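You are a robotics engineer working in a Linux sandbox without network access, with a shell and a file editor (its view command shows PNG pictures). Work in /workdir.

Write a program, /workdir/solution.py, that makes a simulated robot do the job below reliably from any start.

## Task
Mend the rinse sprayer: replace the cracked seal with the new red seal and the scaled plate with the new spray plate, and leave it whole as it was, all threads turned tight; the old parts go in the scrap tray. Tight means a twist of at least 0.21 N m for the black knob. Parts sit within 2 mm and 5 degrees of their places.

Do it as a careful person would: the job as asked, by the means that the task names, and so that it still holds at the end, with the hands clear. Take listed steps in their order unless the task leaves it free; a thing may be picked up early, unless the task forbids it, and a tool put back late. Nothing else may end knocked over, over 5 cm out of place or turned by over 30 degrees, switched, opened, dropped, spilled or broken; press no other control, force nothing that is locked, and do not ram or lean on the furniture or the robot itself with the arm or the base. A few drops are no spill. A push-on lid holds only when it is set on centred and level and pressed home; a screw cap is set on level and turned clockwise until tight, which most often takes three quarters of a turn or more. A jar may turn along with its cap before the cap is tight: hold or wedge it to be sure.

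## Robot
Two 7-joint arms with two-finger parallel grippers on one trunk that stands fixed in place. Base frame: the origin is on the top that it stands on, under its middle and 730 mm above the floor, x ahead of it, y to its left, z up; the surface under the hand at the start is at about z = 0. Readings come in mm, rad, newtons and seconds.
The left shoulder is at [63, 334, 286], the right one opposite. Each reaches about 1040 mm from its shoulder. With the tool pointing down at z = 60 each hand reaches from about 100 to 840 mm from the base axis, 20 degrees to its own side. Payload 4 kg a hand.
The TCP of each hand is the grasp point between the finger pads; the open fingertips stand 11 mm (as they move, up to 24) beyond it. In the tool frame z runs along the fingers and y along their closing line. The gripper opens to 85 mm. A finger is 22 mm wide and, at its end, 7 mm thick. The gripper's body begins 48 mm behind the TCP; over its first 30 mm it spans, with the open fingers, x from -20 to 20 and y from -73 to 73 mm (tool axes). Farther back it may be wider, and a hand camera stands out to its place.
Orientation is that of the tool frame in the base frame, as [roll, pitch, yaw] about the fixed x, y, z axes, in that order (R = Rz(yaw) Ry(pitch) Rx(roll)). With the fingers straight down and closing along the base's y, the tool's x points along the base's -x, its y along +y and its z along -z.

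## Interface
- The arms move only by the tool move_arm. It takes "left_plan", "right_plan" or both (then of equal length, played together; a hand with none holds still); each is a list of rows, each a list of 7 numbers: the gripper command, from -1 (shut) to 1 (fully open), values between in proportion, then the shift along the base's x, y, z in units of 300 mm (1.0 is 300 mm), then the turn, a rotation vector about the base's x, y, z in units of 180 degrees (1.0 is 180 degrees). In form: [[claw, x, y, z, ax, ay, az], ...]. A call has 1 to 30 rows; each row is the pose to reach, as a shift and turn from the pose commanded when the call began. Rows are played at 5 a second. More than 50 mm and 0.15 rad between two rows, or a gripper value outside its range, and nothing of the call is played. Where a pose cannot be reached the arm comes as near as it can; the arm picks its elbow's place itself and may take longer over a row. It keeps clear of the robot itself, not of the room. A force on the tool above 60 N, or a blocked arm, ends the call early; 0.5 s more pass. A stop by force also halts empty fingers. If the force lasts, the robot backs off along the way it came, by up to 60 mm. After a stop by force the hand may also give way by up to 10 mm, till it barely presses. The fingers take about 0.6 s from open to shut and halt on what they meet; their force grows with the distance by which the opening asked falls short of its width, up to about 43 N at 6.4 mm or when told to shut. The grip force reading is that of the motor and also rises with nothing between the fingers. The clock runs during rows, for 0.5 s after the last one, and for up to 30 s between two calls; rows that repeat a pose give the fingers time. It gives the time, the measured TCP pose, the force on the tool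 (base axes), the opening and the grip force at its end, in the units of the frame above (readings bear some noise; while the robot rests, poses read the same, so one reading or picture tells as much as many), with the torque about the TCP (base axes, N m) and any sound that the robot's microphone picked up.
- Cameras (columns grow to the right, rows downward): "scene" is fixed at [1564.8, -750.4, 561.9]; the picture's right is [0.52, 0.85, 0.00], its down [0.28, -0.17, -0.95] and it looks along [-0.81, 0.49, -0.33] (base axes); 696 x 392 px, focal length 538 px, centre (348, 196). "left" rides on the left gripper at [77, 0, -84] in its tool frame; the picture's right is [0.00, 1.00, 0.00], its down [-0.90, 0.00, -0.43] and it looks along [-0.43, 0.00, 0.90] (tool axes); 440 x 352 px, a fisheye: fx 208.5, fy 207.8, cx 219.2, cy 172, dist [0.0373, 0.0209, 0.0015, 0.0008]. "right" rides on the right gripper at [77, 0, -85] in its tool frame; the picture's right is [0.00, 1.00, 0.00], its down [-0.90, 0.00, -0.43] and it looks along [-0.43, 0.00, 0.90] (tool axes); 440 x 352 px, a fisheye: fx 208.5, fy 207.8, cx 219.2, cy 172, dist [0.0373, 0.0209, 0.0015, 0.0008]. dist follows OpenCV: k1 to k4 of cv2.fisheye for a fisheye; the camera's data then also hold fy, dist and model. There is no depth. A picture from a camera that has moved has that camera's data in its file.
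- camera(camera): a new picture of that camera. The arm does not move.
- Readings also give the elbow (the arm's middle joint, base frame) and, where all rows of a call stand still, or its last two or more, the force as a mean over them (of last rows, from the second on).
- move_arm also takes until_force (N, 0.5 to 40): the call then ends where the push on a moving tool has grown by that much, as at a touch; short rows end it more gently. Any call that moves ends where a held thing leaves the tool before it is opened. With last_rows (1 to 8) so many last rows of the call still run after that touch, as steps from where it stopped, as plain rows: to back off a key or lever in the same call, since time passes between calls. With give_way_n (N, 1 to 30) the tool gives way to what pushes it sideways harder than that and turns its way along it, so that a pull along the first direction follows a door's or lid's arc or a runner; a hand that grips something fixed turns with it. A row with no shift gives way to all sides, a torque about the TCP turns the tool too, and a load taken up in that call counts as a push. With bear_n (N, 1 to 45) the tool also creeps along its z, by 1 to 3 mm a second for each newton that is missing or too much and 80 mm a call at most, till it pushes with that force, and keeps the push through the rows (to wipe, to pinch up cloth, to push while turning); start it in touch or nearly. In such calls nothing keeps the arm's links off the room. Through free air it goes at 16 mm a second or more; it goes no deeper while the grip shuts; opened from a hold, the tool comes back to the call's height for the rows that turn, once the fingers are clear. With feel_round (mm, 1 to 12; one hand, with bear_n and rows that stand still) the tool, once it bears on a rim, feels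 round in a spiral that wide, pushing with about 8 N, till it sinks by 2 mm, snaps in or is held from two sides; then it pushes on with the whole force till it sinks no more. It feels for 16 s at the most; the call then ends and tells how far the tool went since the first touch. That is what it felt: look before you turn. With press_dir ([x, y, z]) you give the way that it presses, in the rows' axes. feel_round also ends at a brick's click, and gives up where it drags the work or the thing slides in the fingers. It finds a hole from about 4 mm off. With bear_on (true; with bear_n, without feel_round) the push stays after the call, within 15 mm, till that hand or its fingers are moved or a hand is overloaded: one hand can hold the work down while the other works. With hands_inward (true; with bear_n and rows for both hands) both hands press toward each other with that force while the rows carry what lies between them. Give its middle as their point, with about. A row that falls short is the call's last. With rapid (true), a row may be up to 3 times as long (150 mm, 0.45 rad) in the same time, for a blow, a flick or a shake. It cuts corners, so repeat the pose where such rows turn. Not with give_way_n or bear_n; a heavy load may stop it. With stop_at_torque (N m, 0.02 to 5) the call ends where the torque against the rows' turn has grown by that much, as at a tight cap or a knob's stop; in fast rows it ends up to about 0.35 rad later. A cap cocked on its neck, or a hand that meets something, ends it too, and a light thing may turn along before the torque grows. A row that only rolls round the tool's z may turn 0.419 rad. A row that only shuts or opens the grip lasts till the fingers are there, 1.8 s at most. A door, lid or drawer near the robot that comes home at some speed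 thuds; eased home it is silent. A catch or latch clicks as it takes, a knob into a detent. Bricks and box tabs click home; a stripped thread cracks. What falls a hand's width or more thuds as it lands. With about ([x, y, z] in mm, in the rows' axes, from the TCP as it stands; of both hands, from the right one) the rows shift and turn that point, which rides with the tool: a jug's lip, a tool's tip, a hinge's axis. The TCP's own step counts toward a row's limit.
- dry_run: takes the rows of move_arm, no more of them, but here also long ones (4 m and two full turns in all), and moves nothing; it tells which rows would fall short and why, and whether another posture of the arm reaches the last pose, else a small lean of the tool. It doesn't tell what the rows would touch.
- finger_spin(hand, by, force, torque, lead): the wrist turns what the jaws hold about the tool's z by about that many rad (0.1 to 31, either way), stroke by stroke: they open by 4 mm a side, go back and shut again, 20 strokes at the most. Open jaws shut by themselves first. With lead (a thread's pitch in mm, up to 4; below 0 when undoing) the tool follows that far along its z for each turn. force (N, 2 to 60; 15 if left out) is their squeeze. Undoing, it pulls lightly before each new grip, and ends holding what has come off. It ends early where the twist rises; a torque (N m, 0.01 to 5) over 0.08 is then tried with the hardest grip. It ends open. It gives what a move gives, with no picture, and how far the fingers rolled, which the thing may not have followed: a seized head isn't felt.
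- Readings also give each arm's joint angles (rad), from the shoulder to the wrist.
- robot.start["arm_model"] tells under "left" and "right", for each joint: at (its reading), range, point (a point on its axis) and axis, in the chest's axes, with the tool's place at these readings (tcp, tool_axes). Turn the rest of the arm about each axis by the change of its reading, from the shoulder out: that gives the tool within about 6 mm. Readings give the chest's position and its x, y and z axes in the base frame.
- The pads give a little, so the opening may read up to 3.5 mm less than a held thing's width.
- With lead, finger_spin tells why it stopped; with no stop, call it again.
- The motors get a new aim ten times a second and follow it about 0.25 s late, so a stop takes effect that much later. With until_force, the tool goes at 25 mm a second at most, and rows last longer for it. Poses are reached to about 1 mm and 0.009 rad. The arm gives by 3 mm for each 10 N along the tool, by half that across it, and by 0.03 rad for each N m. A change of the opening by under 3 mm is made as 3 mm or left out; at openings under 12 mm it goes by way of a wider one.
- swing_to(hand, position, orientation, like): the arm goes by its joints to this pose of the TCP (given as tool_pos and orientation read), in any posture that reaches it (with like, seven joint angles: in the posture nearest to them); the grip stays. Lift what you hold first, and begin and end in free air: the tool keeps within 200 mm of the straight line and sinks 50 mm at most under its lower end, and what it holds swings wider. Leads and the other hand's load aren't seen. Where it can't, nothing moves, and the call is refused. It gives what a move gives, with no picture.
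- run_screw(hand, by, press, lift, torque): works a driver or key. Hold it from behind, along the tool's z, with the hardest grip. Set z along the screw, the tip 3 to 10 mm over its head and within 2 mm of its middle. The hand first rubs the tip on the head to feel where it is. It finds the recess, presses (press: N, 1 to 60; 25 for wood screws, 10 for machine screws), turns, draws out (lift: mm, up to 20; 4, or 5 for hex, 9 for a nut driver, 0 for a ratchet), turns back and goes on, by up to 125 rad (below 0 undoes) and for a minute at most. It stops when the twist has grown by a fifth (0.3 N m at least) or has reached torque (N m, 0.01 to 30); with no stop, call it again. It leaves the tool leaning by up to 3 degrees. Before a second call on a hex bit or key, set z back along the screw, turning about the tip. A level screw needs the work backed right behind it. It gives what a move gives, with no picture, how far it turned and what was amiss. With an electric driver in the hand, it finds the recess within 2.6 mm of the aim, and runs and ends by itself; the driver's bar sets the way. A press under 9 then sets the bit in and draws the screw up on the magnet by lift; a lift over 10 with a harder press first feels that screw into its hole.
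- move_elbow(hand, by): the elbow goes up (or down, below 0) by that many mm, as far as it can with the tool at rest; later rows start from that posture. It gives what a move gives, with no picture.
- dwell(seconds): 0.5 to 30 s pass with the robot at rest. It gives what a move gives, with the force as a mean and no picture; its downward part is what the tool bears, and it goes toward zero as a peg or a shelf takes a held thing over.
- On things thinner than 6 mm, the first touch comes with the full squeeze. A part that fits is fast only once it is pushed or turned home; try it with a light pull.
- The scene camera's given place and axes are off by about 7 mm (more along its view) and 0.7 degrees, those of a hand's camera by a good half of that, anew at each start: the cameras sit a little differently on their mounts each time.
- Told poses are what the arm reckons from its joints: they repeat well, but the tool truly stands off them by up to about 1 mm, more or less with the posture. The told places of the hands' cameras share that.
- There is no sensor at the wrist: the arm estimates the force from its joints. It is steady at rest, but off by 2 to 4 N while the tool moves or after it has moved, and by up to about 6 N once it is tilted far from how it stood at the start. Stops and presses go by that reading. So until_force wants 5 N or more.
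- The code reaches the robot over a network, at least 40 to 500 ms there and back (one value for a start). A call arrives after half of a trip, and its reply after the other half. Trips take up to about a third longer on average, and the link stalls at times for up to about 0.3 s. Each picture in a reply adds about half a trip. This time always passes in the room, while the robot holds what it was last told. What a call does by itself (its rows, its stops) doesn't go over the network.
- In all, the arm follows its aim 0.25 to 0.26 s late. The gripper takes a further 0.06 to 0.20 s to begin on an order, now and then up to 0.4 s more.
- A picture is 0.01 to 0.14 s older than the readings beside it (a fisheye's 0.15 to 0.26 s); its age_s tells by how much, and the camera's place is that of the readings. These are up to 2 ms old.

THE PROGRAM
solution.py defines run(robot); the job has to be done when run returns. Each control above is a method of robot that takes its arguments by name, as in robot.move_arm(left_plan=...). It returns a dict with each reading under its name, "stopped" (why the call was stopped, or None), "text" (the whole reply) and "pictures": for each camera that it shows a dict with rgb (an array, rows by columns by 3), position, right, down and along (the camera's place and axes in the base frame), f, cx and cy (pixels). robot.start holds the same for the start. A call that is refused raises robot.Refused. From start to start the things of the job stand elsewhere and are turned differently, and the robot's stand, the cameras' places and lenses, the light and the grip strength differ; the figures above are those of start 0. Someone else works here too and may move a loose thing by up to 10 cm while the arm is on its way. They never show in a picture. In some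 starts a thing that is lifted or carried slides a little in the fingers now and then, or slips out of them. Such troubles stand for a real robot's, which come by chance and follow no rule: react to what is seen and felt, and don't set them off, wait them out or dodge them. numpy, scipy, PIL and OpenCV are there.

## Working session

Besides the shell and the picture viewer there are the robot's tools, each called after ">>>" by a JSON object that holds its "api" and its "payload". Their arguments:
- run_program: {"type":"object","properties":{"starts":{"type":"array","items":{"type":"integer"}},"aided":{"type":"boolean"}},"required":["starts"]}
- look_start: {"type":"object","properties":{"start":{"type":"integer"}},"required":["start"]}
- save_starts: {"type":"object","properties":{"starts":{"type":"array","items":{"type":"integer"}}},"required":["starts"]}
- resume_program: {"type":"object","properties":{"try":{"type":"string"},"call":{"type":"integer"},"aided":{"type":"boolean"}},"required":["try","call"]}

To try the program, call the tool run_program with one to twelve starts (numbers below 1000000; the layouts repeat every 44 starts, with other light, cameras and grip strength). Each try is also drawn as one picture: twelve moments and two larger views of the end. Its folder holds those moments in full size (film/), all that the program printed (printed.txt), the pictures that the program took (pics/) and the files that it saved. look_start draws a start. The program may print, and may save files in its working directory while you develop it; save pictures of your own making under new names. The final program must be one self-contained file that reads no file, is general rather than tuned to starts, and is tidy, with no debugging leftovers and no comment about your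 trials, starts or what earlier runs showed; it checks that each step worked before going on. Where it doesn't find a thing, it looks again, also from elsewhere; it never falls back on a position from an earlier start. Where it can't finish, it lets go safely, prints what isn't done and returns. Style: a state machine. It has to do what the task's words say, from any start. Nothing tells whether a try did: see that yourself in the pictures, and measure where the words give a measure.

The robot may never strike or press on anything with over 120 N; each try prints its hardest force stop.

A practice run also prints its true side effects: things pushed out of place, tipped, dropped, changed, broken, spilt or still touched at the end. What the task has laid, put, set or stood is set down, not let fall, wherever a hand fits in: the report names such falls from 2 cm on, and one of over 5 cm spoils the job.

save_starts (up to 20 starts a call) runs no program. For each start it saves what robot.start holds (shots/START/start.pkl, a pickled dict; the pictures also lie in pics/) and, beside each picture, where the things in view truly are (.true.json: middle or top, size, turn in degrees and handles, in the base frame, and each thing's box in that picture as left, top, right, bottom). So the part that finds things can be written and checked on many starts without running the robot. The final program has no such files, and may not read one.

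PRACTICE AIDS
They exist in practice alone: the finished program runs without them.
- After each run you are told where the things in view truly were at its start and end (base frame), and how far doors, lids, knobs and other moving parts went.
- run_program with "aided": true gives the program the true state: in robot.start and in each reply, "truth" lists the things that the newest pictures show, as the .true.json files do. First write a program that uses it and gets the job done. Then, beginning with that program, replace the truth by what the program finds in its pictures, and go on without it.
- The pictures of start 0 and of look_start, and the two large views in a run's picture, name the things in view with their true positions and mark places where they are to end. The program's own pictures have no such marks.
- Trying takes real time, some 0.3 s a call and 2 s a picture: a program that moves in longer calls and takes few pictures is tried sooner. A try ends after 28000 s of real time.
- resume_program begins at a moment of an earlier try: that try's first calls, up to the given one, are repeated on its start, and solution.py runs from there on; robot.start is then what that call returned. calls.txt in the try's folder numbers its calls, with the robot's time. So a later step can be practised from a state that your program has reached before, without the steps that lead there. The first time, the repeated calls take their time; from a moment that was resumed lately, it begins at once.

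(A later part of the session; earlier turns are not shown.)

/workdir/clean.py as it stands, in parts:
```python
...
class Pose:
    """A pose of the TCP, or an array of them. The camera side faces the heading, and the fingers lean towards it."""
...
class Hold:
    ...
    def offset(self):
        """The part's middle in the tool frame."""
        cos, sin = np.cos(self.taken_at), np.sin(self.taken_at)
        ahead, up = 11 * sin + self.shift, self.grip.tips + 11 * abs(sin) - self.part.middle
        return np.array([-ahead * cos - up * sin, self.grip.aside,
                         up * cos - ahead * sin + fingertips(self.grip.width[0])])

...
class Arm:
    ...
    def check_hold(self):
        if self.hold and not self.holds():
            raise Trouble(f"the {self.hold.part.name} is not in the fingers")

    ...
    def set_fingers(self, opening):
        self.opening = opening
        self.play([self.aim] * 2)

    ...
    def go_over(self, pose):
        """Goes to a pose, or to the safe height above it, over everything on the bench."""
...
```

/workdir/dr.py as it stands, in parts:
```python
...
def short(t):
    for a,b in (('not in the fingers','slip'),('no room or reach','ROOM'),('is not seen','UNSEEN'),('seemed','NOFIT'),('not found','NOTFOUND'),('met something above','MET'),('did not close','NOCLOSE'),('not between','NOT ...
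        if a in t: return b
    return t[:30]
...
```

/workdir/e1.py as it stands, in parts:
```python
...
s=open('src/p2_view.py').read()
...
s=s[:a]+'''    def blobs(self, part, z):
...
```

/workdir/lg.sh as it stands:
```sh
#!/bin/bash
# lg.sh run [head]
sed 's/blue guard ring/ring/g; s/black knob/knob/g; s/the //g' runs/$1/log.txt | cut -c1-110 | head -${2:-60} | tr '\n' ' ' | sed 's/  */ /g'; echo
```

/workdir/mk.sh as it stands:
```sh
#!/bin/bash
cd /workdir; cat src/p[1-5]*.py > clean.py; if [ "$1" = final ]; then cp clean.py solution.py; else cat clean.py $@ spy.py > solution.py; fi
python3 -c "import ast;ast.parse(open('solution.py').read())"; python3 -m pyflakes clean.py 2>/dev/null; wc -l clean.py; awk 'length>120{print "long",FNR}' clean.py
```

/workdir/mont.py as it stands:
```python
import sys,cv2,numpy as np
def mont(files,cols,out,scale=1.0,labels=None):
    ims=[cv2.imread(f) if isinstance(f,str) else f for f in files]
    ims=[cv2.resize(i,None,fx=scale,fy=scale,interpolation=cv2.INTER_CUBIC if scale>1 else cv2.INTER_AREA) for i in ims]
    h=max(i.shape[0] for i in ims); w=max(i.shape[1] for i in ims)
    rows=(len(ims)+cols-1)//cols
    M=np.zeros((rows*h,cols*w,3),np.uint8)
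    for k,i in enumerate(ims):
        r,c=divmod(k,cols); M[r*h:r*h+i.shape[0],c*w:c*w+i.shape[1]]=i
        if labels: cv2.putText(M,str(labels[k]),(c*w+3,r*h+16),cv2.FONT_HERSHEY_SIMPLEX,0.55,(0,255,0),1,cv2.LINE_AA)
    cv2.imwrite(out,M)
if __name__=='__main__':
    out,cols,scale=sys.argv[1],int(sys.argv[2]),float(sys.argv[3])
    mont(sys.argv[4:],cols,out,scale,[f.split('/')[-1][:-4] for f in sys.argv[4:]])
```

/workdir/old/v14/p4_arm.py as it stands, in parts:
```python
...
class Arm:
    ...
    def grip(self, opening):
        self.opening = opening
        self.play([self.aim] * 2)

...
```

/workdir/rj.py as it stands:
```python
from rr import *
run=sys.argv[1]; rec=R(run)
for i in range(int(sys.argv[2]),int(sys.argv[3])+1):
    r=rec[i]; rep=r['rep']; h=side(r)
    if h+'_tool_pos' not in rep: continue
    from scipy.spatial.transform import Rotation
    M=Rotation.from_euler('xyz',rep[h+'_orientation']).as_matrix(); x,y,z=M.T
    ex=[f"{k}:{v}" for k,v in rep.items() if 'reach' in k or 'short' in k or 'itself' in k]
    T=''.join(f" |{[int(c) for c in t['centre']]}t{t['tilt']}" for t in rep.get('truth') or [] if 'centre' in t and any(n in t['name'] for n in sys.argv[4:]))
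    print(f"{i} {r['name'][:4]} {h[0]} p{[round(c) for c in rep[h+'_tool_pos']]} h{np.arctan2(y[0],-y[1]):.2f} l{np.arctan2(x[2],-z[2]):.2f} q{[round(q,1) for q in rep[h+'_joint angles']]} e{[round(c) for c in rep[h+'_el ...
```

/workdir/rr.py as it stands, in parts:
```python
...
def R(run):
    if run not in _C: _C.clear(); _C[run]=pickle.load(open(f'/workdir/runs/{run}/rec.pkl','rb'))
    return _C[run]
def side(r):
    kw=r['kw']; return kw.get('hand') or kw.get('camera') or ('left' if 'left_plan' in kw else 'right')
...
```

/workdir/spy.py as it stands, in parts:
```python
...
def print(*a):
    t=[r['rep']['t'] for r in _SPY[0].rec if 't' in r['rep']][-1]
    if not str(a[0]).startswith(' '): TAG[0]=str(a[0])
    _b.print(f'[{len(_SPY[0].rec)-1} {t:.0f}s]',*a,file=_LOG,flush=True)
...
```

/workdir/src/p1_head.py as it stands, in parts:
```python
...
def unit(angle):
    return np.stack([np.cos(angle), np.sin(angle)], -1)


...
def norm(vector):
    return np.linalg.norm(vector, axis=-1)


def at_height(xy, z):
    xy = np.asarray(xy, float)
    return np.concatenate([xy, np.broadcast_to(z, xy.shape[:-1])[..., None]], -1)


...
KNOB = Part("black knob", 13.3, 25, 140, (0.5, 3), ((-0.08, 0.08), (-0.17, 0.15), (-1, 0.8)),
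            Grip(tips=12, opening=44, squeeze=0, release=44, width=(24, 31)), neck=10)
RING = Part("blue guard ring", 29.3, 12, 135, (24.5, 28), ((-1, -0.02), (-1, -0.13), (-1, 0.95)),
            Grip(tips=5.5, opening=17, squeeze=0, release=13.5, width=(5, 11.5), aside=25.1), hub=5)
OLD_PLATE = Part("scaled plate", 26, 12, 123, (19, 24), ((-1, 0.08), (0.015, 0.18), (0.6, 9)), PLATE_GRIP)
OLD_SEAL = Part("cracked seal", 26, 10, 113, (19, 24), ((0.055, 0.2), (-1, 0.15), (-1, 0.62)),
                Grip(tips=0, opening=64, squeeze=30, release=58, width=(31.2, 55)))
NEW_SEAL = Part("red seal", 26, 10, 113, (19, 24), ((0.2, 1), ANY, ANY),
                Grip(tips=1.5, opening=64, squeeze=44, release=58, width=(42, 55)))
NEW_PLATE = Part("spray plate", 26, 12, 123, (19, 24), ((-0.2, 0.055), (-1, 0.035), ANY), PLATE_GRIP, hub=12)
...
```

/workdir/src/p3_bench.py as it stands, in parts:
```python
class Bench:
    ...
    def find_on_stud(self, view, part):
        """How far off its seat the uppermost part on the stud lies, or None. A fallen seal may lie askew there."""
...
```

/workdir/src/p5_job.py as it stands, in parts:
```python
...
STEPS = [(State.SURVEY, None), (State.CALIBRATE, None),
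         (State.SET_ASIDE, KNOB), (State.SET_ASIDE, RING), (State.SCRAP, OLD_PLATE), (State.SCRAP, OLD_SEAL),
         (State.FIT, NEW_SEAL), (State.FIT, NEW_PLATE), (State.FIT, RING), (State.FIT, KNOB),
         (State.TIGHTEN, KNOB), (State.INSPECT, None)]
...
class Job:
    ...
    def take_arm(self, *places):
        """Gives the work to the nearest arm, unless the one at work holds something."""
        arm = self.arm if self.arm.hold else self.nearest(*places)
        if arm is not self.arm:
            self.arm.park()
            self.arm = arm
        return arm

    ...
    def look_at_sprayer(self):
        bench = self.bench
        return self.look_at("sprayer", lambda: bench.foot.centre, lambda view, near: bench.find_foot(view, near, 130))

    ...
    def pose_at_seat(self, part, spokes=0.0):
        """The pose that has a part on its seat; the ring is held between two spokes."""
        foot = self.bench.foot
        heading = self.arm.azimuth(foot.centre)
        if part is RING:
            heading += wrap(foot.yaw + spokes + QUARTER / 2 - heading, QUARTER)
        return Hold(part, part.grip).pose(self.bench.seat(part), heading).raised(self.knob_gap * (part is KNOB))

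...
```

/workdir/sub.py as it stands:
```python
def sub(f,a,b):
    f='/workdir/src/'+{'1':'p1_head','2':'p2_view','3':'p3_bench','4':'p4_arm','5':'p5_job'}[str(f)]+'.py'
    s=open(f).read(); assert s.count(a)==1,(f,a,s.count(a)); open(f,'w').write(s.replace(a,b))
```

```bash
cd /workdir && python3 - <<'E'
from sub import sub
sub(5,'''        self.take_arm(bench.foot.centre)
        if bench.find_on_stud(self.look_at_sprayer(), part) is not None:
''','''        self.take_arm(bench.foot.centre)
        view = self.look_at_sprayer()
        if all(other.seat < part.seat for other in self.on_stud) and bench.find_on_stud(view, part) is not None:
''')
E
cat > h_stud.py <<'E'

# ---- development harness: lets parts go over the stud and has the job recover them
MAXT=(45,1900)
_Job=Job
class Job(_Job):
    def __init__(s,robot):
        super().__init__(robot)
        s.rng=np.random.default_rng(int(robot.start['pictures']['scene']['rgb'].sum())%100003)
        s.steps=list(STEPS[:-2]); s.todo={OLD_PLATE:1,OLD_SEAL:2,NEW_SEAL:2,NEW_PLATE:1,RING:1,KNOB:1}; s.dropped=False; s.n=0
    def tr(s,part):
        for r in _SPY[0].rec[::-1]:
            for t in r['rep'].get('truth') or []:
                if t['name']==part.name and 'centre' in t: return f"{[int(c) for c in np.array(t['centre'])-at_height(s.bench.foot.centre,0)]} tilt {t['tilt']}"
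    def next_state(s,step,part):
        s.n+=s.dropped
        if s.n>22 and not s.arm.hold:
            print(f"  RESULT FAIL {part.name} {s.tr(part)}"); raise SystemExit('stuck')
        return super().next_state(step,part)
    def drop(s,part):
        arm,rng=s.arm,s.rng
        if s.dropped: print(f"  RESULT ok {part.name} n={s.n} {s.tr(part)}"); s.dropped=False
        if not s.todo[part]: return
        s.todo[part]-=1
        pose=s.pose_at_seat(part); pose=Pose(at_height(s.bench.foot.centre,205),arm.aim.heading,arm.aim.lean)
        off=rng.uniform(2,14 if part.height==10 else 7)*unit(rng.uniform(0,7))
        arm.go_over(replace(pose,place=pose.place+at_height(off-(arm.hold.offset@pose.axes)[:2],0)))
        arm.set_fingers(min(part.grip.opening+12,85)); arm.set_fingers(part.grip.squeeze); s.dropped=True; s.n=0
        print(f"  DROP stud {s.tr(part)}")
        arm.check_hold()
    def fit(s,part): s.drop(part); super().fit(part)
    def scrap(s,part):
        if s.arm.hold: s.drop(part)
        super().scrap(part)
E
./mk.sh h_stud.py; sed -i "s/('not in the tray','NOTTRAY')/('not in the tray','NOTTRAY'),('not on the stud','NOTONSTUD'),('does not go on','NOGO'),('sit true','NOTTRUE'),('caught','CAUGHT')/" dr.py
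```

```text
1430 clean.py
```

>>> {"api": "run_program", "payload": {"starts": [252,260,261,262,263,264,265,266], "aided": true}}

```text
start 252: the program ran to its end; ended at 1742 s after 619 calls; force stops 0; side effects: none; picture: runs/021_start252/film.png
truly, at the start (base frame, mm): rinse sprayer middle [449.0, 35.0, 85.0], turned 15.0 degrees; red seal middle [716.0, 152.0, 13.0], turned -56.0 degrees; spray plate middle [585.0, 124.0, 14.0], turned -108.0 degrees; blue guard ring middle [449.0, 35.0, 141.0], turned 15.0 degrees; black knob middle [449.0, 35.0, 152.0], turned 15.0 degrees; cracked seal middle [449.0, 35.0, 118.0], turned 15.0 degrees; scaled plate middle [449.0, 35.0, 129.0], turned 15.0 degrees; scrap tray top [283.0, -127.0, 12.0], turned 45.0 degrees; sprayer leaflet middle [237.0, 259.0, 133.0], turned 50.0 degrees; yellow prep board middle [496.0, 85.0, 4.0], turned 45.0 degrees
truly, at the end (base frame, mm): rinse sprayer middle [449.0, 35.0, 85.0], turned 15.0 degrees; red seal middle [450.0, 35.0, 118.0], turned -25.0 degrees; spray plate middle [620.0, 137.0, 14.0], turned 71.0 degrees; blue guard ring middle [444.0, 162.0, 14.0], turned 8.0 degrees; black knob middle [458.0, -113.0, 22.0], turned 177.0 degrees; cracked seal middle [257.0, -109.0, 17.0], turned 25.0 degrees; scaled plate middle [308.0, -134.0, 18.0], turned -94.0 degrees; scrap tray top [283.0, -127.0, 12.0], turned 45.0 degrees; yellow prep board middle [496.0, 85.0, 4.0], turned 45.0 degrees; brown carton back bottom flap middle [575.0, 110.0, -210.0], turned to 0.0 degrees (shut 90.0, open 0.0); brown carton right bottom flap middle [597.0, 138.0, -217.0], turned to -0.0 degrees (shut 90.0, open 0.0); teal prep board middle [453.0,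 127.0, -226.0], turned 45.0 degrees; red tape gun middle [662.0, 335.0, -193.0], turned 135.0 degrees; brown carton front bottom flap middle [455.0, -10.0, -220.0], turned to 0.0 degrees (shut 90.0, open 0.0); brown carton left bottom flap middle [428.0, -32.0, -213.0], turned to 0.0 degrees (shut 90.0, open 0.0); sprayer leaflet middle [236.0, 259.0, 133.0], turned 50.0 degrees
truly, parts that move: brown carton left bottom flap turns from 90 (shut) to 0 (open) degrees: 0 at the start, 0 to 0 on the way, 0 at the end; brown carton front bottom flap turns from 90 (shut) to 0 (open) degrees: 0 at the start, 0 to 0 on the way, 0 at the end; brown carton back bottom flap turns from 90 (shut) to 0 (open) degrees: 0 at the start, 0 to 0 on the way, 0 at the end; brown carton right bottom flap turns from 90 (shut) to 0 (open) degrees: -0 at the start, -0 to -0 on the way, -0 at the end
[619 1741s]  ABORT stuck

start 260: the program ran to its end; ended at 1546 s after 663 calls; force stops 0; side effects: spray seal old was dropped, not set down; picture: runs/021_start260/film.png
truly, at the start (base frame, mm): rinse sprayer middle [517.0, 125.0, 85.0], turned 77.0 degrees; red seal middle [384.0, 285.0, 13.0], turned -70.0 degrees; spray plate middle [660.0, 323.0, 14.0], turned -35.0 degrees; blue guard ring middle [517.0, 125.0, 141.0], turned 77.0 degrees; black knob middle [517.0, 125.0, 152.0], turned 77.0 degrees; cracked seal middle [517.0, 125.0, 118.0], turned 77.0 degrees; scaled plate middle [517.0, 125.0, 129.0], turned 77.0 degrees; scrap tray top [500.0, -190.0, 12.0], turned 90.0 degrees; sprayer leaflet middle [175.0, 3.0, 133.0], turned 93.0 degrees; scrap tray middle [500.0, -190.0, 21.0], turned 90.0 degrees; yellow prep board middle [500.0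, 110.0, 4.0], turned 90.0 degrees
truly, at the end (base frame, mm): rinse sprayer middle [517.0, 125.0, 85.0], turned 77.0 degrees; red seal middle [517.0, 125.0, 118.0], turned 3.0 degrees; spray plate middle [517.0, 125.0, 129.0], turned -28.0 degrees; blue guard ring middle [517.0, 126.0, 141.0], turned -13.0 degrees; black knob middle [146.0, 228.0, 14.0], turned 44.0 degrees; cracked seal middle [376.0, -241.0, 13.0], turned -16.0 degrees; scaled plate middle [524.0, -202.0, 18.0], turned 24.0 degrees; scrap tray top [500.0, -190.0, 12.0], turned 90.0 degrees; yellow prep board middle [500.0, 110.0, 4.0], turned 90.0 degrees
truly, parts that move: brown carton back bottom flap turns from 90 (shut) to 0 (open) degrees: 0 at the start, 0 to 0 on the way, 0 at the end; brown carton right bottom flap turns from 90 (shut) to 0 (open) degrees: -0 at the start, -0 to -0 on the way, -0 at the end; brown carton left bottom flap turns from 90 (shut) to 0 (open) degrees: 0 at the start, 0 to 0 on the way, 0 at the end; brown carton front bottom flap turns from 90 (shut) to 0 (open) degrees: 0 at the start, 0 to 0 on the way, 0 at the end
[663 1546s]  ABORT stuck

start 261: the program ran to its end; ended at 1504 s after 619 calls; force stops 0; side effects: none; picture: runs/021_start261/film.png
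truly, at the start (base frame, mm): rinse sprayer middle [431.0, -54.0, 85.0], turned 110.0 degrees; red seal middle [415.0, 84.0, 13.0], turned 19.0 degrees; spray plate middle [564.0, -21.0, 14.0], turned 104.0 degrees; blue guard ring middle [431.0, -54.0, 141.0], turned 110.0 degrees; black knob middle [431.0, -54.0, 152.0], turned 110.0 degrees; cracked seal middle [431.0, -54.0, 118.0], turned 110.0 degrees; scaled plate middle [431.0, -54.0, 129.0], turned 110.0 degrees; scrap tray top [497.0, -316.0, 12.0], turned 91.0 degrees; sprayer leaflet middle [189.0, 13.0, 133.0], turned 87.0 degrees; scrap tray middle [497.0, -316.0, 21.0], turned 91.0 degrees; yellow prep board middle [494.0, -16.0, 4.0], turned 91.0 degrees
truly, at the end (base frame, mm): rinse sprayer middle [430.0, -53.0, 85.0], turned 110.0 degrees; red seal middle [431.0, -54.0, 118.0], turned 96.0 degrees; spray plate middle [430.0, -54.0, 129.0], turned 92.0 degrees; blue guard ring middle [430.0, -54.0, 141.0], turned -158.0 degrees; black knob middle [397.0, -38.0, 37.0], turned -167.0 degrees; cracked seal middle [517.0, -345.0, 17.0], turned 139.0 degrees; scaled plate middle [521.0, -280.0, 18.0], turned -175.0 degrees; scrap tray top [497.0, -316.0, 12.0], turned 91.0 degrees; scrap tray middle [497.0, -316.0, 21.0], turned 91.0 degrees
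[619 1504s] Not done: fit: black knob

start 262: the program ran to its end; ended at 1450 s after 566 calls; force stops 0; side effects: spray plate old was dropped, not set down; picture: runs/021_start262/film.png
truly, at the start (base frame, mm): rinse sprayer middle [627.0, 137.0, 85.0], turned 146.0 degrees; red seal middle [401.0, 336.0, 13.0], turned -166.0 degrees; spray plate middle [324.0, 224.0, 14.0], turned 100.0 degrees; blue guard ring middle [627.0, 137.0, 141.0], turned 146.0 degrees; black knob middle [627.0, 137.0, 152.0], turned 146.0 degrees; cracked seal middle [627.0, 137.0, 118.0], turned 146.0 degrees; scaled plate middle [627.0, 137.0, 129.0], turned 146.0 degrees; scrap tray top [890.0, 200.0, 12.0], turned 180.0 degrees; sprayer leaflet middle [509.0, -138.0, 133.0], turned 174.0 degrees
truly, at the end (base frame, mm): rinse sprayer middle [627.0, 137.0, 85.0], turned 146.0 degrees; red seal middle [627.0, 138.0, 118.0], turned -106.0 degrees; spray plate middle [628.0, 137.0, 129.0], turned 97.0 degrees; blue guard ring middle [629.0, 141.0, 161.0], turned 123.0 degrees; black knob middle [689.0, 270.0, 21.0], turned 158.0 degrees; cracked seal middle [865.0, 193.0, 17.0], turned 40.0 degrees; scaled plate middle [666.0, -1.0, 6.0], turned -68.0 degrees; scrap tray top [890.0, 200.0, 12.0], turned -180.0 degrees
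[566 1450s] Not done: fit: blue guard ring; scrap: scaled plate; fit: black knob

start 263: the program ran to its end; ended at 1573 s after 639 calls; force stops 0; side effects: spray plate old was dropped, not set down; picture: runs/021_start263/film.png
truly, at the start (base frame, mm): rinse sprayer middle [663.0, 187.0, 85.0], turned -179.0 degrees; red seal middle [522.0, 197.0, 13.0], turned -102.0 degrees; spray plate middle [488.0, 304.0, 14.0], turned -3.0 degrees; blue guard ring middle [663.0, 187.0, 141.0], turned -179.0 degrees; black knob middle [663.0, 187.0, 152.0], turned -179.0 degrees; cracked seal middle [663.0, 187.0, 118.0], turned -179.0 degrees; scaled plate middle [663.0, 187.0, 129.0], turned -179.0 degrees; scrap tray top [898.0, 190.0, 12.0], turned -180.0 degrees; sprayer leaflet middle [472.0, -99.0, 133.0], turned 180.0 degrees
truly, at the end (base frame, mm): rinse sprayer middle [663.0, 187.0, 85.0], turned -179.0 degrees; red seal middle [517.0, 196.0, 13.0], turned -99.0 degrees; spray plate middle [488.0, 304.0, 14.0], turned -3.0 degrees; blue guard ring middle [404.0, 141.0, 14.0], turned -163.0 degrees; black knob middle [501.0, 93.0, 21.0], turned 159.0 degrees; cracked seal middle [852.0, 175.0, 17.0], turned 108.0 degrees; scaled plate middle [568.0, 216.0, 23.0], turned -39.0 degrees; scrap tray top [898.0, 190.0, 12.0], turned -180.0 degrees
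truly, parts that move: brown carton back bottom flap turns from 90 (shut) to 0 (open) degrees: 0 at the start, 0 to 0 on the way, 0 at the end; brown carton right bottom flap turns from 90 (shut) to 0 (open) degrees: -0 at the start, -0 to -0 on the way, -0 at the end; brown carton front bottom flap turns from 90 (shut) to 0 (open) degrees: 0 at the start, 0 to 0 on the way, 0 at the end; brown carton left bottom flap turns from 90 (shut) to 0 (open) degrees: 0 at the start, 0 to 0 on the way, 0 at the end
[639 1573s] Not done: fit: red seal; fit: spray plate; fit: blue guard ring; scrap: scaled plate; fit: black knob

start 264: the program ran to its end; ended at 1227 s after 499 calls; force stops 0; side effects: spray plate old on the floor; spray plate old was dropped, not set down; picture: runs/021_start264/film.png
truly, at the start (base frame, mm): rinse sprayer middle [655.0, -242.0, 85.0], turned -11.0 degrees; red seal middle [854.0, -109.0, 13.0], turned 71.0 degrees; spray plate middle [688.0, -120.0, 14.0], turned -89.0 degrees; blue guard ring middle [655.0, -242.0, 141.0], turned -11.0 degrees; black knob middle [655.0, -242.0, 152.0], turned -11.0 degrees; cracked seal middle [655.0, -242.0, 118.0], turned -11.0 degrees; scaled plate middle [655.0, -242.0, 129.0], turned -11.0 degrees; scrap tray top [310.0, -200.0, 12.0], turned 0.0 degrees; sprayer leaflet middle [576.0, 146.0, 133.0], turned 16.0 degrees; scrap tray middle [310.0, -200.0, 21.0], turned 0.0 degrees; yellow prep board middle [610.0, -200.0, 4.0], turned 0.0 degrees
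truly, at the end (base frame, mm): rinse sprayer middle [655.0, -242.0, 85.0], turned -11.0 degrees; red seal middle [655.0, -242.0, 118.0], turned 98.0 degrees; spray plate middle [631.0, -81.0, 14.0], turned 152.0 degrees; blue guard ring middle [488.0, -266.0, 14.0], turned -26.0 degrees; black knob middle [513.0, -121.0, 21.0], turned 1.0 degrees; cracked seal middle [335.0, -199.0, 17.0], turned -75.0 degrees; scaled plate middle [921.0, -1087.0, -724.0], turned 29.0 degrees; scrap tray top [310.0, -200.0, 12.0], turned 0.0 degrees; yellow prep board middle [610.0, -200.0, 4.0], turned 0.0 degrees; sprayer leaflet middle [576.0, 146.0, 133.0], turned 16.0 degrees; scrap tray middle [310.0, -200.0, 21.0], turned 0.0 degrees
[499 1226s]  ABORT stuck

start 265: the program ran to its end; ended at 1534 s after 844 calls; force stops 0; side effects: spray plate old on the floor; spray plate old was dropped, not set down; picture: runs/021_start265/film.png
truly, at the start (base frame, mm): rinse sprayer middle [630.0, 267.0, 85.0], turned -148.0 degrees; red seal middle [588.0, 109.0, 13.0], turned -179.0 degrees; spray plate middle [429.0, 148.0, 14.0], turned 47.0 degrees; blue guard ring middle [630.0, 267.0, 141.0], turned -148.0 degrees; black knob middle [630.0, 267.0, 152.0], turned -148.0 degrees; cracked seal middle [630.0, 267.0, 118.0], turned -148.0 degrees; scaled plate middle [630.0, 267.0, 129.0], turned -148.0 degrees; scrap tray top [890.0, 200.0, 12.0], turned -180.0 degrees; sprayer leaflet middle [525.0, -133.0, 133.0], turned 171.0 degrees; yellow prep board middle [590.0, 200.0, 4.0], turned -180.0 degrees
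truly, at the end (base frame, mm): rinse sprayer middle [630.0, 267.0, 85.0], turned -148.0 degrees; red seal middle [630.0, 268.0, 118.0], turned -158.0 degrees; spray plate middle [629.0, 267.0, 129.0], turned 49.0 degrees; blue guard ring middle [630.0, 267.0, 141.0], turned -148.0 degrees; black knob middle [446.0, 295.0, 21.0], turned -155.0 degrees; cracked seal middle [857.0, 196.0, 17.0], turned -103.0 degrees; scaled plate middle [498.0, 744.0, -724.0], turned 84.0 degrees; scrap tray top [890.0, 200.0, 12.0], turned -180.0 degrees
[844 1534s] Not done: scrap: scaled plate; fit: black knob

start 266: the program ran to its end; ended at 1909 s after 792 calls; force stops 0; side effects: none; picture: runs/021_start266/film.png
truly, at the start (base frame, mm): rinse sprayer middle [426.0, 36.0, 85.0], turned 103.0 degrees; red seal middle [586.0, 273.0, 13.0], turned 63.0 degrees; spray plate middle [424.0, 169.0, 14.0], turned 99.0 degrees; blue guard ring middle [426.0, 36.0, 141.0], turned 103.0 degrees; black knob middle [426.0, 36.0, 152.0], turned 103.0 degrees; cracked seal middle [426.0, 36.0, 118.0], turned 103.0 degrees; scaled plate middle [426.0, 36.0, 129.0], turned 103.0 degrees; scrap tray top [500.0, -290.0, 12.0], turned 90.0 degrees; sprayer leaflet middle [177.0, -16.0, 133.0], turned 91.0 degrees; yellow prep board middle [500.0, 10.0, 4.0], turned 90.0 degrees; scrap tray middle [500.0, -290.0, 21.0], turned 90.0 degrees
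truly, at the end (base frame, mm): rinse sprayer middle [426.0, 36.0, 85.0], turned 104.0 degrees; red seal middle [426.0, 36.0, 118.0], turned -9.0 degrees; spray plate middle [427.0, 36.0, 129.0], turned -33.0 degrees; blue guard ring middle [426.0, 36.0, 141.0], turned 104.0 degrees; black knob middle [555.0, 86.0, 21.0], turned -57.0 degrees; cracked seal middle [441.0, 34.0, 158.0], turned -179.0 degrees; scaled plate middle [525.0, -302.0, 18.0], turned -153.0 degrees; scrap tray top [500.0, -290.0, 12.0], turned 90.0 degrees; sprayer leaflet middle [177.0, -16.0, 133.0], turned 91.0 degrees; yellow prep board middle [500.0, 10.0, 4.0], turned 90.0 degrees
truly, parts that move: brown carton back bottom flap turns from 90 (shut) to 0 (open) degrees: 0 at the start, 0 to 0 on the way, 0 at the end; brown carton front bottom flap turns from 90 (shut) to 0 (open) degrees: 0 at the start, 0 to 0 on the way, 0 at the end; brown carton left bottom flap turns from 90 (shut) to 0 (open) degrees: 0 at the start, 0 to 0 on the way, 0 at the end
[792 1908s]  ABORT too many troubles
```

```bash
cd /workdir && python3 dr.py 021 | cut -c1-230
```

```text
252@381 spra stud [-106,161,11] t168: S E388!NOFIT S E410!NOFIT S E422!NOFIT S E446!NOFIT S E462!NOFIT S E495 F A E516 F A E549 F A E584 F A => BAD [170, 100, 14] tilt 180
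   ok: scal stud t0/3, crac stud t21/3, crac stud t180/4, red  stud t25/6, red  stud t25/22
260@444 knob stud [-243,253,14] t68: S E449 F!NOCLOSE E468 D E486 F!MET E499 D E514 F!NOCLOSE E529!NOFIT S E545!NOFIT S E561!NOFIT S E581!NOFIT S!NOTFOUND S E629!NOFIT S => BAD [-371, 102, 14] tilt 90
   ok: (88 slip), scal stud t0/3, crac stud t20/3, crac stud t24/3, red  stud t0/10, red  stud t26/7, spra stud t0/3, ring stud t50/7
261@486 knob stud [-32,16,37] t180: S E491 F!NOCLOSE E506 D E522 F!NOCLOSE E539 D E556 F!NOCLOSE E571!NOFIT S E585 F!ROOM E593 D!ROOM E601 F!ROOM E609 D!ROOM Not done: fit: black knob => unfinished
   ok: scal stud t62/7, crac stud t25/3, crac stud t22/3, red  stud t26/6, red  stud t0/3, spra stud t0/3, (311 slip), ring stud t48/13
262@466 ring stud [2,8,161] t48: S L!MET L!MET L!MET L!MET L!MET L!MET L!MET L!MET L!MET L!MET L!MET L!MET L!MET L!MET L!MET L!MET L!MET L!MET L!MET Not done: fit: blue guard ring; scrap: scaled plate; fit: black knob => unfinishe
   ok: scal stud t0/17, crac stud t25/3, crac stud t9/11, red  stud t26/6, red  stud t25/6, spra stud t0/3
   ok: scal stud t61/3, crac stud t21/3, crac stud t26/3, (148 MET), (155 MET), (170 MET), (185 MET), (200 MET), (210 NOFIT), (222 NOFIT), (238 NOTFOUND), (255 MET), (262 MET), (277 MET), (292 MET), (307 MET), (317 NOFIT), (333 NO
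264@272 spra stud [-132,-72,14] t180: S E277 F A E298 F A E339 F A E364 F A E405 F A E436 F!slip S E472 F A!slip => BAD [-24, 160, 14] tilt 180
   ok: scal stud t180/3, crac stud t24/3, crac stud t162/4, red  stud t0/3, red  stud t26/8
   ok: scal stud t180/3, crac stud t22/3, crac stud t26/3, red  stud t26/6, red  stud t24/6, spra stud t0/3, ring stud t48/10, (380 NOTFOUND), (400 NOFIT), (416 NOTFOUND), (432 NOTFOUND), (448 NOTFOUND), (464 NOTFOUND), (484 NOFIT
266@483 crac stud [14,-3,158] t156: S!NOTFOUND S!NOTFOUND S!NOTFOUND S!NOTFOUND S E578!NOFIT S!NOTFOUND S E624!NOFIT S!NOTFOUND S!NOTFOUND S!NOTFOUND S!NOTFOUND S!NOTFOUND S!NOTFOUND S!NOTFOUND S!NOTFOUND  ABORT too many troubles 
   ok: scal stud t180/4, crac stud t90/3, red  stud t6/8, red  stud t26/8, spra stud t180/10, ring stud t0/3
```

```bash
cd /workdir && python3 - <<'E'
from rr import *
from scipy.spatial.transform import Rotation
for run,a,b in (('021_start264',277,499),('021_start252',495,619)):
    rec=R(run); last=None
    for i in range(a,min(b,len(rec)-3)):
        r=rec[i]
        if r['name']!='move_arm': continue
        h=side(r); rep=r['rep']; g=rep[h+'_gripper_force']>5
        if last is not None and g!=last:
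            x,y,z=Rotation.from_euler('xyz',rep[h+'_orientation']).as_matrix().T
            T=lambda k:[([int(c) for c in t['centre']],t['tilt']) for t in rec[k]['rep'].get('truth') or [] if t['name']=='spray plate' and 'centre' in t]
            print(run[-3:],i,'grip' if g else 'free',h[0],[round(c) for c in rep[h+'_tool_pos']],f"l{np.arctan2(x[2],-z[2]):.2f}",*T(i-1),'->',*T(i+3))
        last=g
E
```

```text
264 289 grip r [523, -313, 32] l0.00 ([523, -314, 14], 180) -> ([584, -126, 212], 180)
264 298 free r [656, -98, 32] l-0.00 ([657, -99, 14], 180) -> ([657, -99, 14], 180)
264 311 grip r [657, -97, 204] l0.00 ([657, -99, 14], 180) -> ([657, -99, 14], 180)
264 317 free r [657, -97, 205] l-0.00 ([657, -99, 14], 180) -> ([657, -99, 14], 180)
264 322 grip r [652, -94, 34] l-0.62 ([657, -99, 14], 180) -> ([646, -91, 210], 144)
264 335 free r [661, -92, 36] l1.20 ([682, -99, 34], 77) -> ([721, -103, 14], 180)
264 355 grip r [721, -102, 32] l0.01 ([721, -103, 14], 180) -> ([585, -126, 212], 180)
264 364 free r [656, -98, 32] l-0.00 ([656, -98, 14], 180) -> ([656, -99, 14], 180)
264 377 grip r [656, -97, 205] l-0.00 ([656, -99, 14], 180) -> ([656, -99, 14], 180)
264 383 free r [656, -97, 206] l0.01 ([656, -99, 14], 180) -> ([656, -99, 14], 180)
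264 388 grip r [651, -94, 34] l-0.62 ([656, -99, 14], 180) -> ([645, -91, 211], 144)
264 401 free r [661, -92, 35] l1.20 ([681, -99, 34], 75) -> ([688, -101, 34], 90)
264 423 grip r [678, -97, 51] l0.67 ([688, -101, 34], 90) -> ([667, -100, 210], 129)
264 436 free r [642, -89, 33] l-0.63 ([655, -97, 19], 169) -> ([654, -96, 14], 180)
264 451 grip r [654, -95, 205] l-0.00 ([654, -96, 14], 180) -> ([654, -96, 14], 180)
264 457 free r [653, -94, 204] l-0.01 ([654, -96, 14], 180) -> ([654, -96, 14], 180)
264 462 grip r [648, -92, 34] l-0.62 ([654, -96, 14], 180) -> ([650, -97, 14], 180)
264 465 free r [648, -92, 156] l-0.62 ([650, -97, 14], 180) -> ([650, -97, 14], 180)
264 483 grip r [650, -95, 205] l0.00 ([650, -97, 14], 180) -> ([650, -97, 14], 180)
264 489 free r [650, -96, 205] l0.00 ([650, -97, 14], 180) -> ([650, -97, 14], 180)
264 494 grip r [645, -92, 34] l-0.62 ([650, -97, 14], 180) -> ([639, -89, 210], 144)
252 507 grip l [350, 192, 29] l0.00 ([344, 198, 11], 168) -> ([534, 127, 212], 168)
252 516 free l [620, 91, 32] l0.00 ([612, 94, 14], 180) -> ([612, 94, 14], 180)
252 527 grip l [614, 93, 204] l-0.00 ([612, 94, 14], 180) -> ([612, 94, 14], 180)
252 533 free l [614, 94, 205] l-0.01 ([612, 94, 14], 180) -> ([612, 94, 14], 180)
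252 538 grip l [613, 88, 34] l-0.62 ([612, 94, 14], 180) -> ([603, 87, 211], 145)
252 549 free l [580, 150, 45] l0.68 ([597, 143, 34], 108) -> ([620, 138, 14], 180)
252 562 grip l [621, 137, 205] l-0.00 ([620, 138, 14], 180) -> ([620, 138, 14], 180)
252 568 free l [622, 137, 204] l0.00 ([620, 138, 14], 180) -> ([620, 138, 14], 180)
252 573 grip l [622, 131, 34] l-0.62 ([620, 138, 14], 180) -> ([618, 126, 210], 144)
252 584 free l [581, 150, 46] l0.69 ([597, 144, 35], 107) -> ([620, 137, 14], 180)
252 597 grip l [622, 137, 205] l0.00 ([620, 137, 14], 180) -> ([620, 137, 14], 180)
252 603 free l [622, 136, 204] l0.00 ([620, 137, 14], 180) -> ([620, 137, 14], 180)
252 608 grip l [622, 131, 33] l-0.62 ([620, 137, 14], 180) -> ([618, 126, 210], 144)
```

```bash
cd /workdir && python3 - <<'E'
from rr import *
def track(run,name,a=0,b=9999):
    rec=R(run); last=None; o=[]
    for i,r in enumerate(rec[:b]):
        for t in r['rep'].get('truth') or []:
            if t['name']==name and 'centre' in t and t['centre'][2]<(60 if 'ring' not in name and run[-3:]!='266' else 170):
                c=np.array(t['centre'])
                if i>=a and (last is None or np.linalg.norm(c-last)>8): o.append(f"{i}:{r['tag'][:4]}.{r['tag'].split()[-1][:4]}{[int(x) for x in c]}t{t['tilt']}".replace(' ',''))
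                if i>=a and (last is None or np.linalg.norm(c-last)>8): last=c
    print(run[-3:],name,*o[:12])
track('021_start260','cracked seal'); track('021_start260','black knob',440); track('021_start262','scaled plate'); track('021_start263','scaled plate'); track('021_start261','black knob',480); track('021_start266','cracked seal',420)
E
./lg.sh 021_start263 34 | cut -c280-1100; echo; ./lg.sh 021_start262 24 | cut -c200-900
```

```text
260 cracked seal 184:scra.seal[494,-147,57]t24 185:scra.seal[494,-147,38]t24 186:scra.seal[494,-146,23]t13 483:drag.knob[478,-159,17]t0 512:drag.knob[499,-147,17]t0 528:fetc.knob[503,-149,58]t0 570:sear.knob[376,-241,13]t0
260 black knob 440:fetc.knob[510,290,55]t0 443:fit:.knob[478,194,39]t37 444:fit:.knob[274,379,14]t68 445:fit:.knob[176,257,14]t90 446:sear.knob[146,228,14]t90
262 scaled plate 72:scra.plat[613,-26,29]t75 73:scra.plat[660,-13,6]t0 116:drag.plat[664,-1,6]t0
263 scaled plate 98:lift.seal[568,215,23]t159
261 black knob 480:fetc.knob[590,-131,21]t0 482:fetc.knob[590,-131,55]t0 485:fit:.knob[397,-37,37]t178
266 cracked seal 420:fit:.plat[371,-141,13]t180 479:fetc.seal[371,-142,48]t180 482:scra.seal[441,34,158]t157
75 388s] search: scaled plate [91 409s] scaled plate is not found [91 409s] lift off: cracked seal [98 427s] scrap: cracked seal [98 427s] RESULT ok cracked seal n=3 [0, 0, 183] tilt 2 [101 432s] DROP stud [-2, -4, 127] tilt 21 [102 433s] cracked seal is not in fingers [104 436s] search: cracked seal [106 437s] lift off: cracked seal [113 458s] scrap: cracked seal [113 458s] RESULT ok cracked seal n=3 [-2, -3, 195] tilt 22 [117 464s] DROP stud [5, 7, 127] tilt 26 [118 465s] cracked seal is not in fingers [120 467s] search: cracked seal [122 471s] lift off: cracked seal [129 491s] scrap: cracked seal [129 491s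] RESULT ok cracked seal n=3 [4, 7, 194] tilt 26 [143 519s] fetch: red seal [148 532s] fingers met something above red seal [150 536s] fetch: red seal [155 546s] fingers met something above red seal [157 5

388s] DROP stud [33, -150, 6] tilt 0 [73 388s] scaled plate is not in fingers [74 390s] search: scaled plate [90 413s] examine: scaled plate [100 434s] fetch: scaled plate [100 434s] hand has no room or reach for scaled plate [100 434s] examine: scaled plate [110 456s] drag: scaled plate [119 483s] examine: scaled plate [131 506s] fetch: scaled plate [131 506s] hand has no room or reach for scaled plate [131 506s] examine: scaled plate [141 527s] drag: scaled plate [149 556s] examine: scaled plate [160 580s] fetch: scaled plate [160 580s] hand has no room or reach for scaled plate 
```

```bash
cd /workdir && python3 rj.py 021_start261 499 505 knob | cut -c1-170; python3 rj.py 021_start261 514 521 knob | cut -c1-150; python3 rr.py pics 4 021_start263:77,79,83 021_start261:499
```

```text
500 move r p[504,-338,204] h0.93 l-0.00 q[-0.2,0.4,-0.3,1.7,0.2,1.1,0.8] e[232,-379,667] w44 |[397,-38,37]t180  
501 move r p[503,-337,76] h0.93 l-0.00 q[-0.2,0.6,-0.3,1.8,0.2,0.7,0.7] e[305,-383,624] w44 |[397,-38,37]t180  
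502 move r p[504,-338,44] h0.92 l0.01 q[-0.2,0.7,-0.2,1.9,0.3,0.6,0.7] e[324,-386,608] w45 |[397,-38,37]t180 15 (right hand): the force on the tool changed by as much as 
503 move r p[503,-337,44] h0.92 l0.01 q[-0.2,0.7,-0.2,1.9,0.3,0.6,0.7] e[324,-385,609] w0 |[397,-38,37]t180  
504 move r p[504,-337,44] h0.92 l0.01 q[-0.2,0.7,-0.2,1.9,0.3,0.6,0.7] e[324,-385,608] w44 |[397,-38,37]t180  
505 move r p[503,-338,80] h0.92 l0.01 q[-0.2,0.6,-0.3,1.8,0.2,0.7,0.7] e[301,-386,626] w44 |[397,-38,37]t180  
515 move r p[506,-337,205] h-0.01 l-0.00 q[-0.1,0.4,-0.2,1.7,0.1,1.1,-0.1] e[232,-360,669] w0 |[397,-38,37]t180  
516 move r p[506,-337,83] h-0.02 l-0.00 q[-0.1,0.6,-0.1,1.8,0.1,0.7,-0.1] e[301,-362,629] w0 |[397,-38,37]t180  
517 move r p[506,-337,48] h-0.02 l-0.00 q[-0.1,0.7,-0.1,1.8,0.1,0.6,-0.1] e[324,-362,612] w0 |[397,-38,37]t180  
518 move r p[506,-337,36] h-0.02 l0.00 q[-0.1,0.7,-0.1,1.8,0.1,0.6,-0.1] e[331,-361,606] w0 |[397,-38,37]t180 14 (right hand): the force on the tool c
519 move r p[481,-352,36] h-0.02 l0.01 q[-0.1,0.7,-0.1,1.9,0.1,0.5,-0.1] e[318,-371,615] w0 |[397,-38,37]t180  
520 move r p[477,-354,67] h-0.02 l0.00 q[-0.1,0.6,-0.1,1.9,0.1,0.6,-0.1] e[295,-371,632] w0 |[397,-38,37]t180  
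521 move r p[480,-352,69] h-0.02 l0.00 q[-0.1,0.6,-0.1,1.9,0.1,0.6,-0.1] e[295,-370,632] w0 |[397,-38,37]t180  
```

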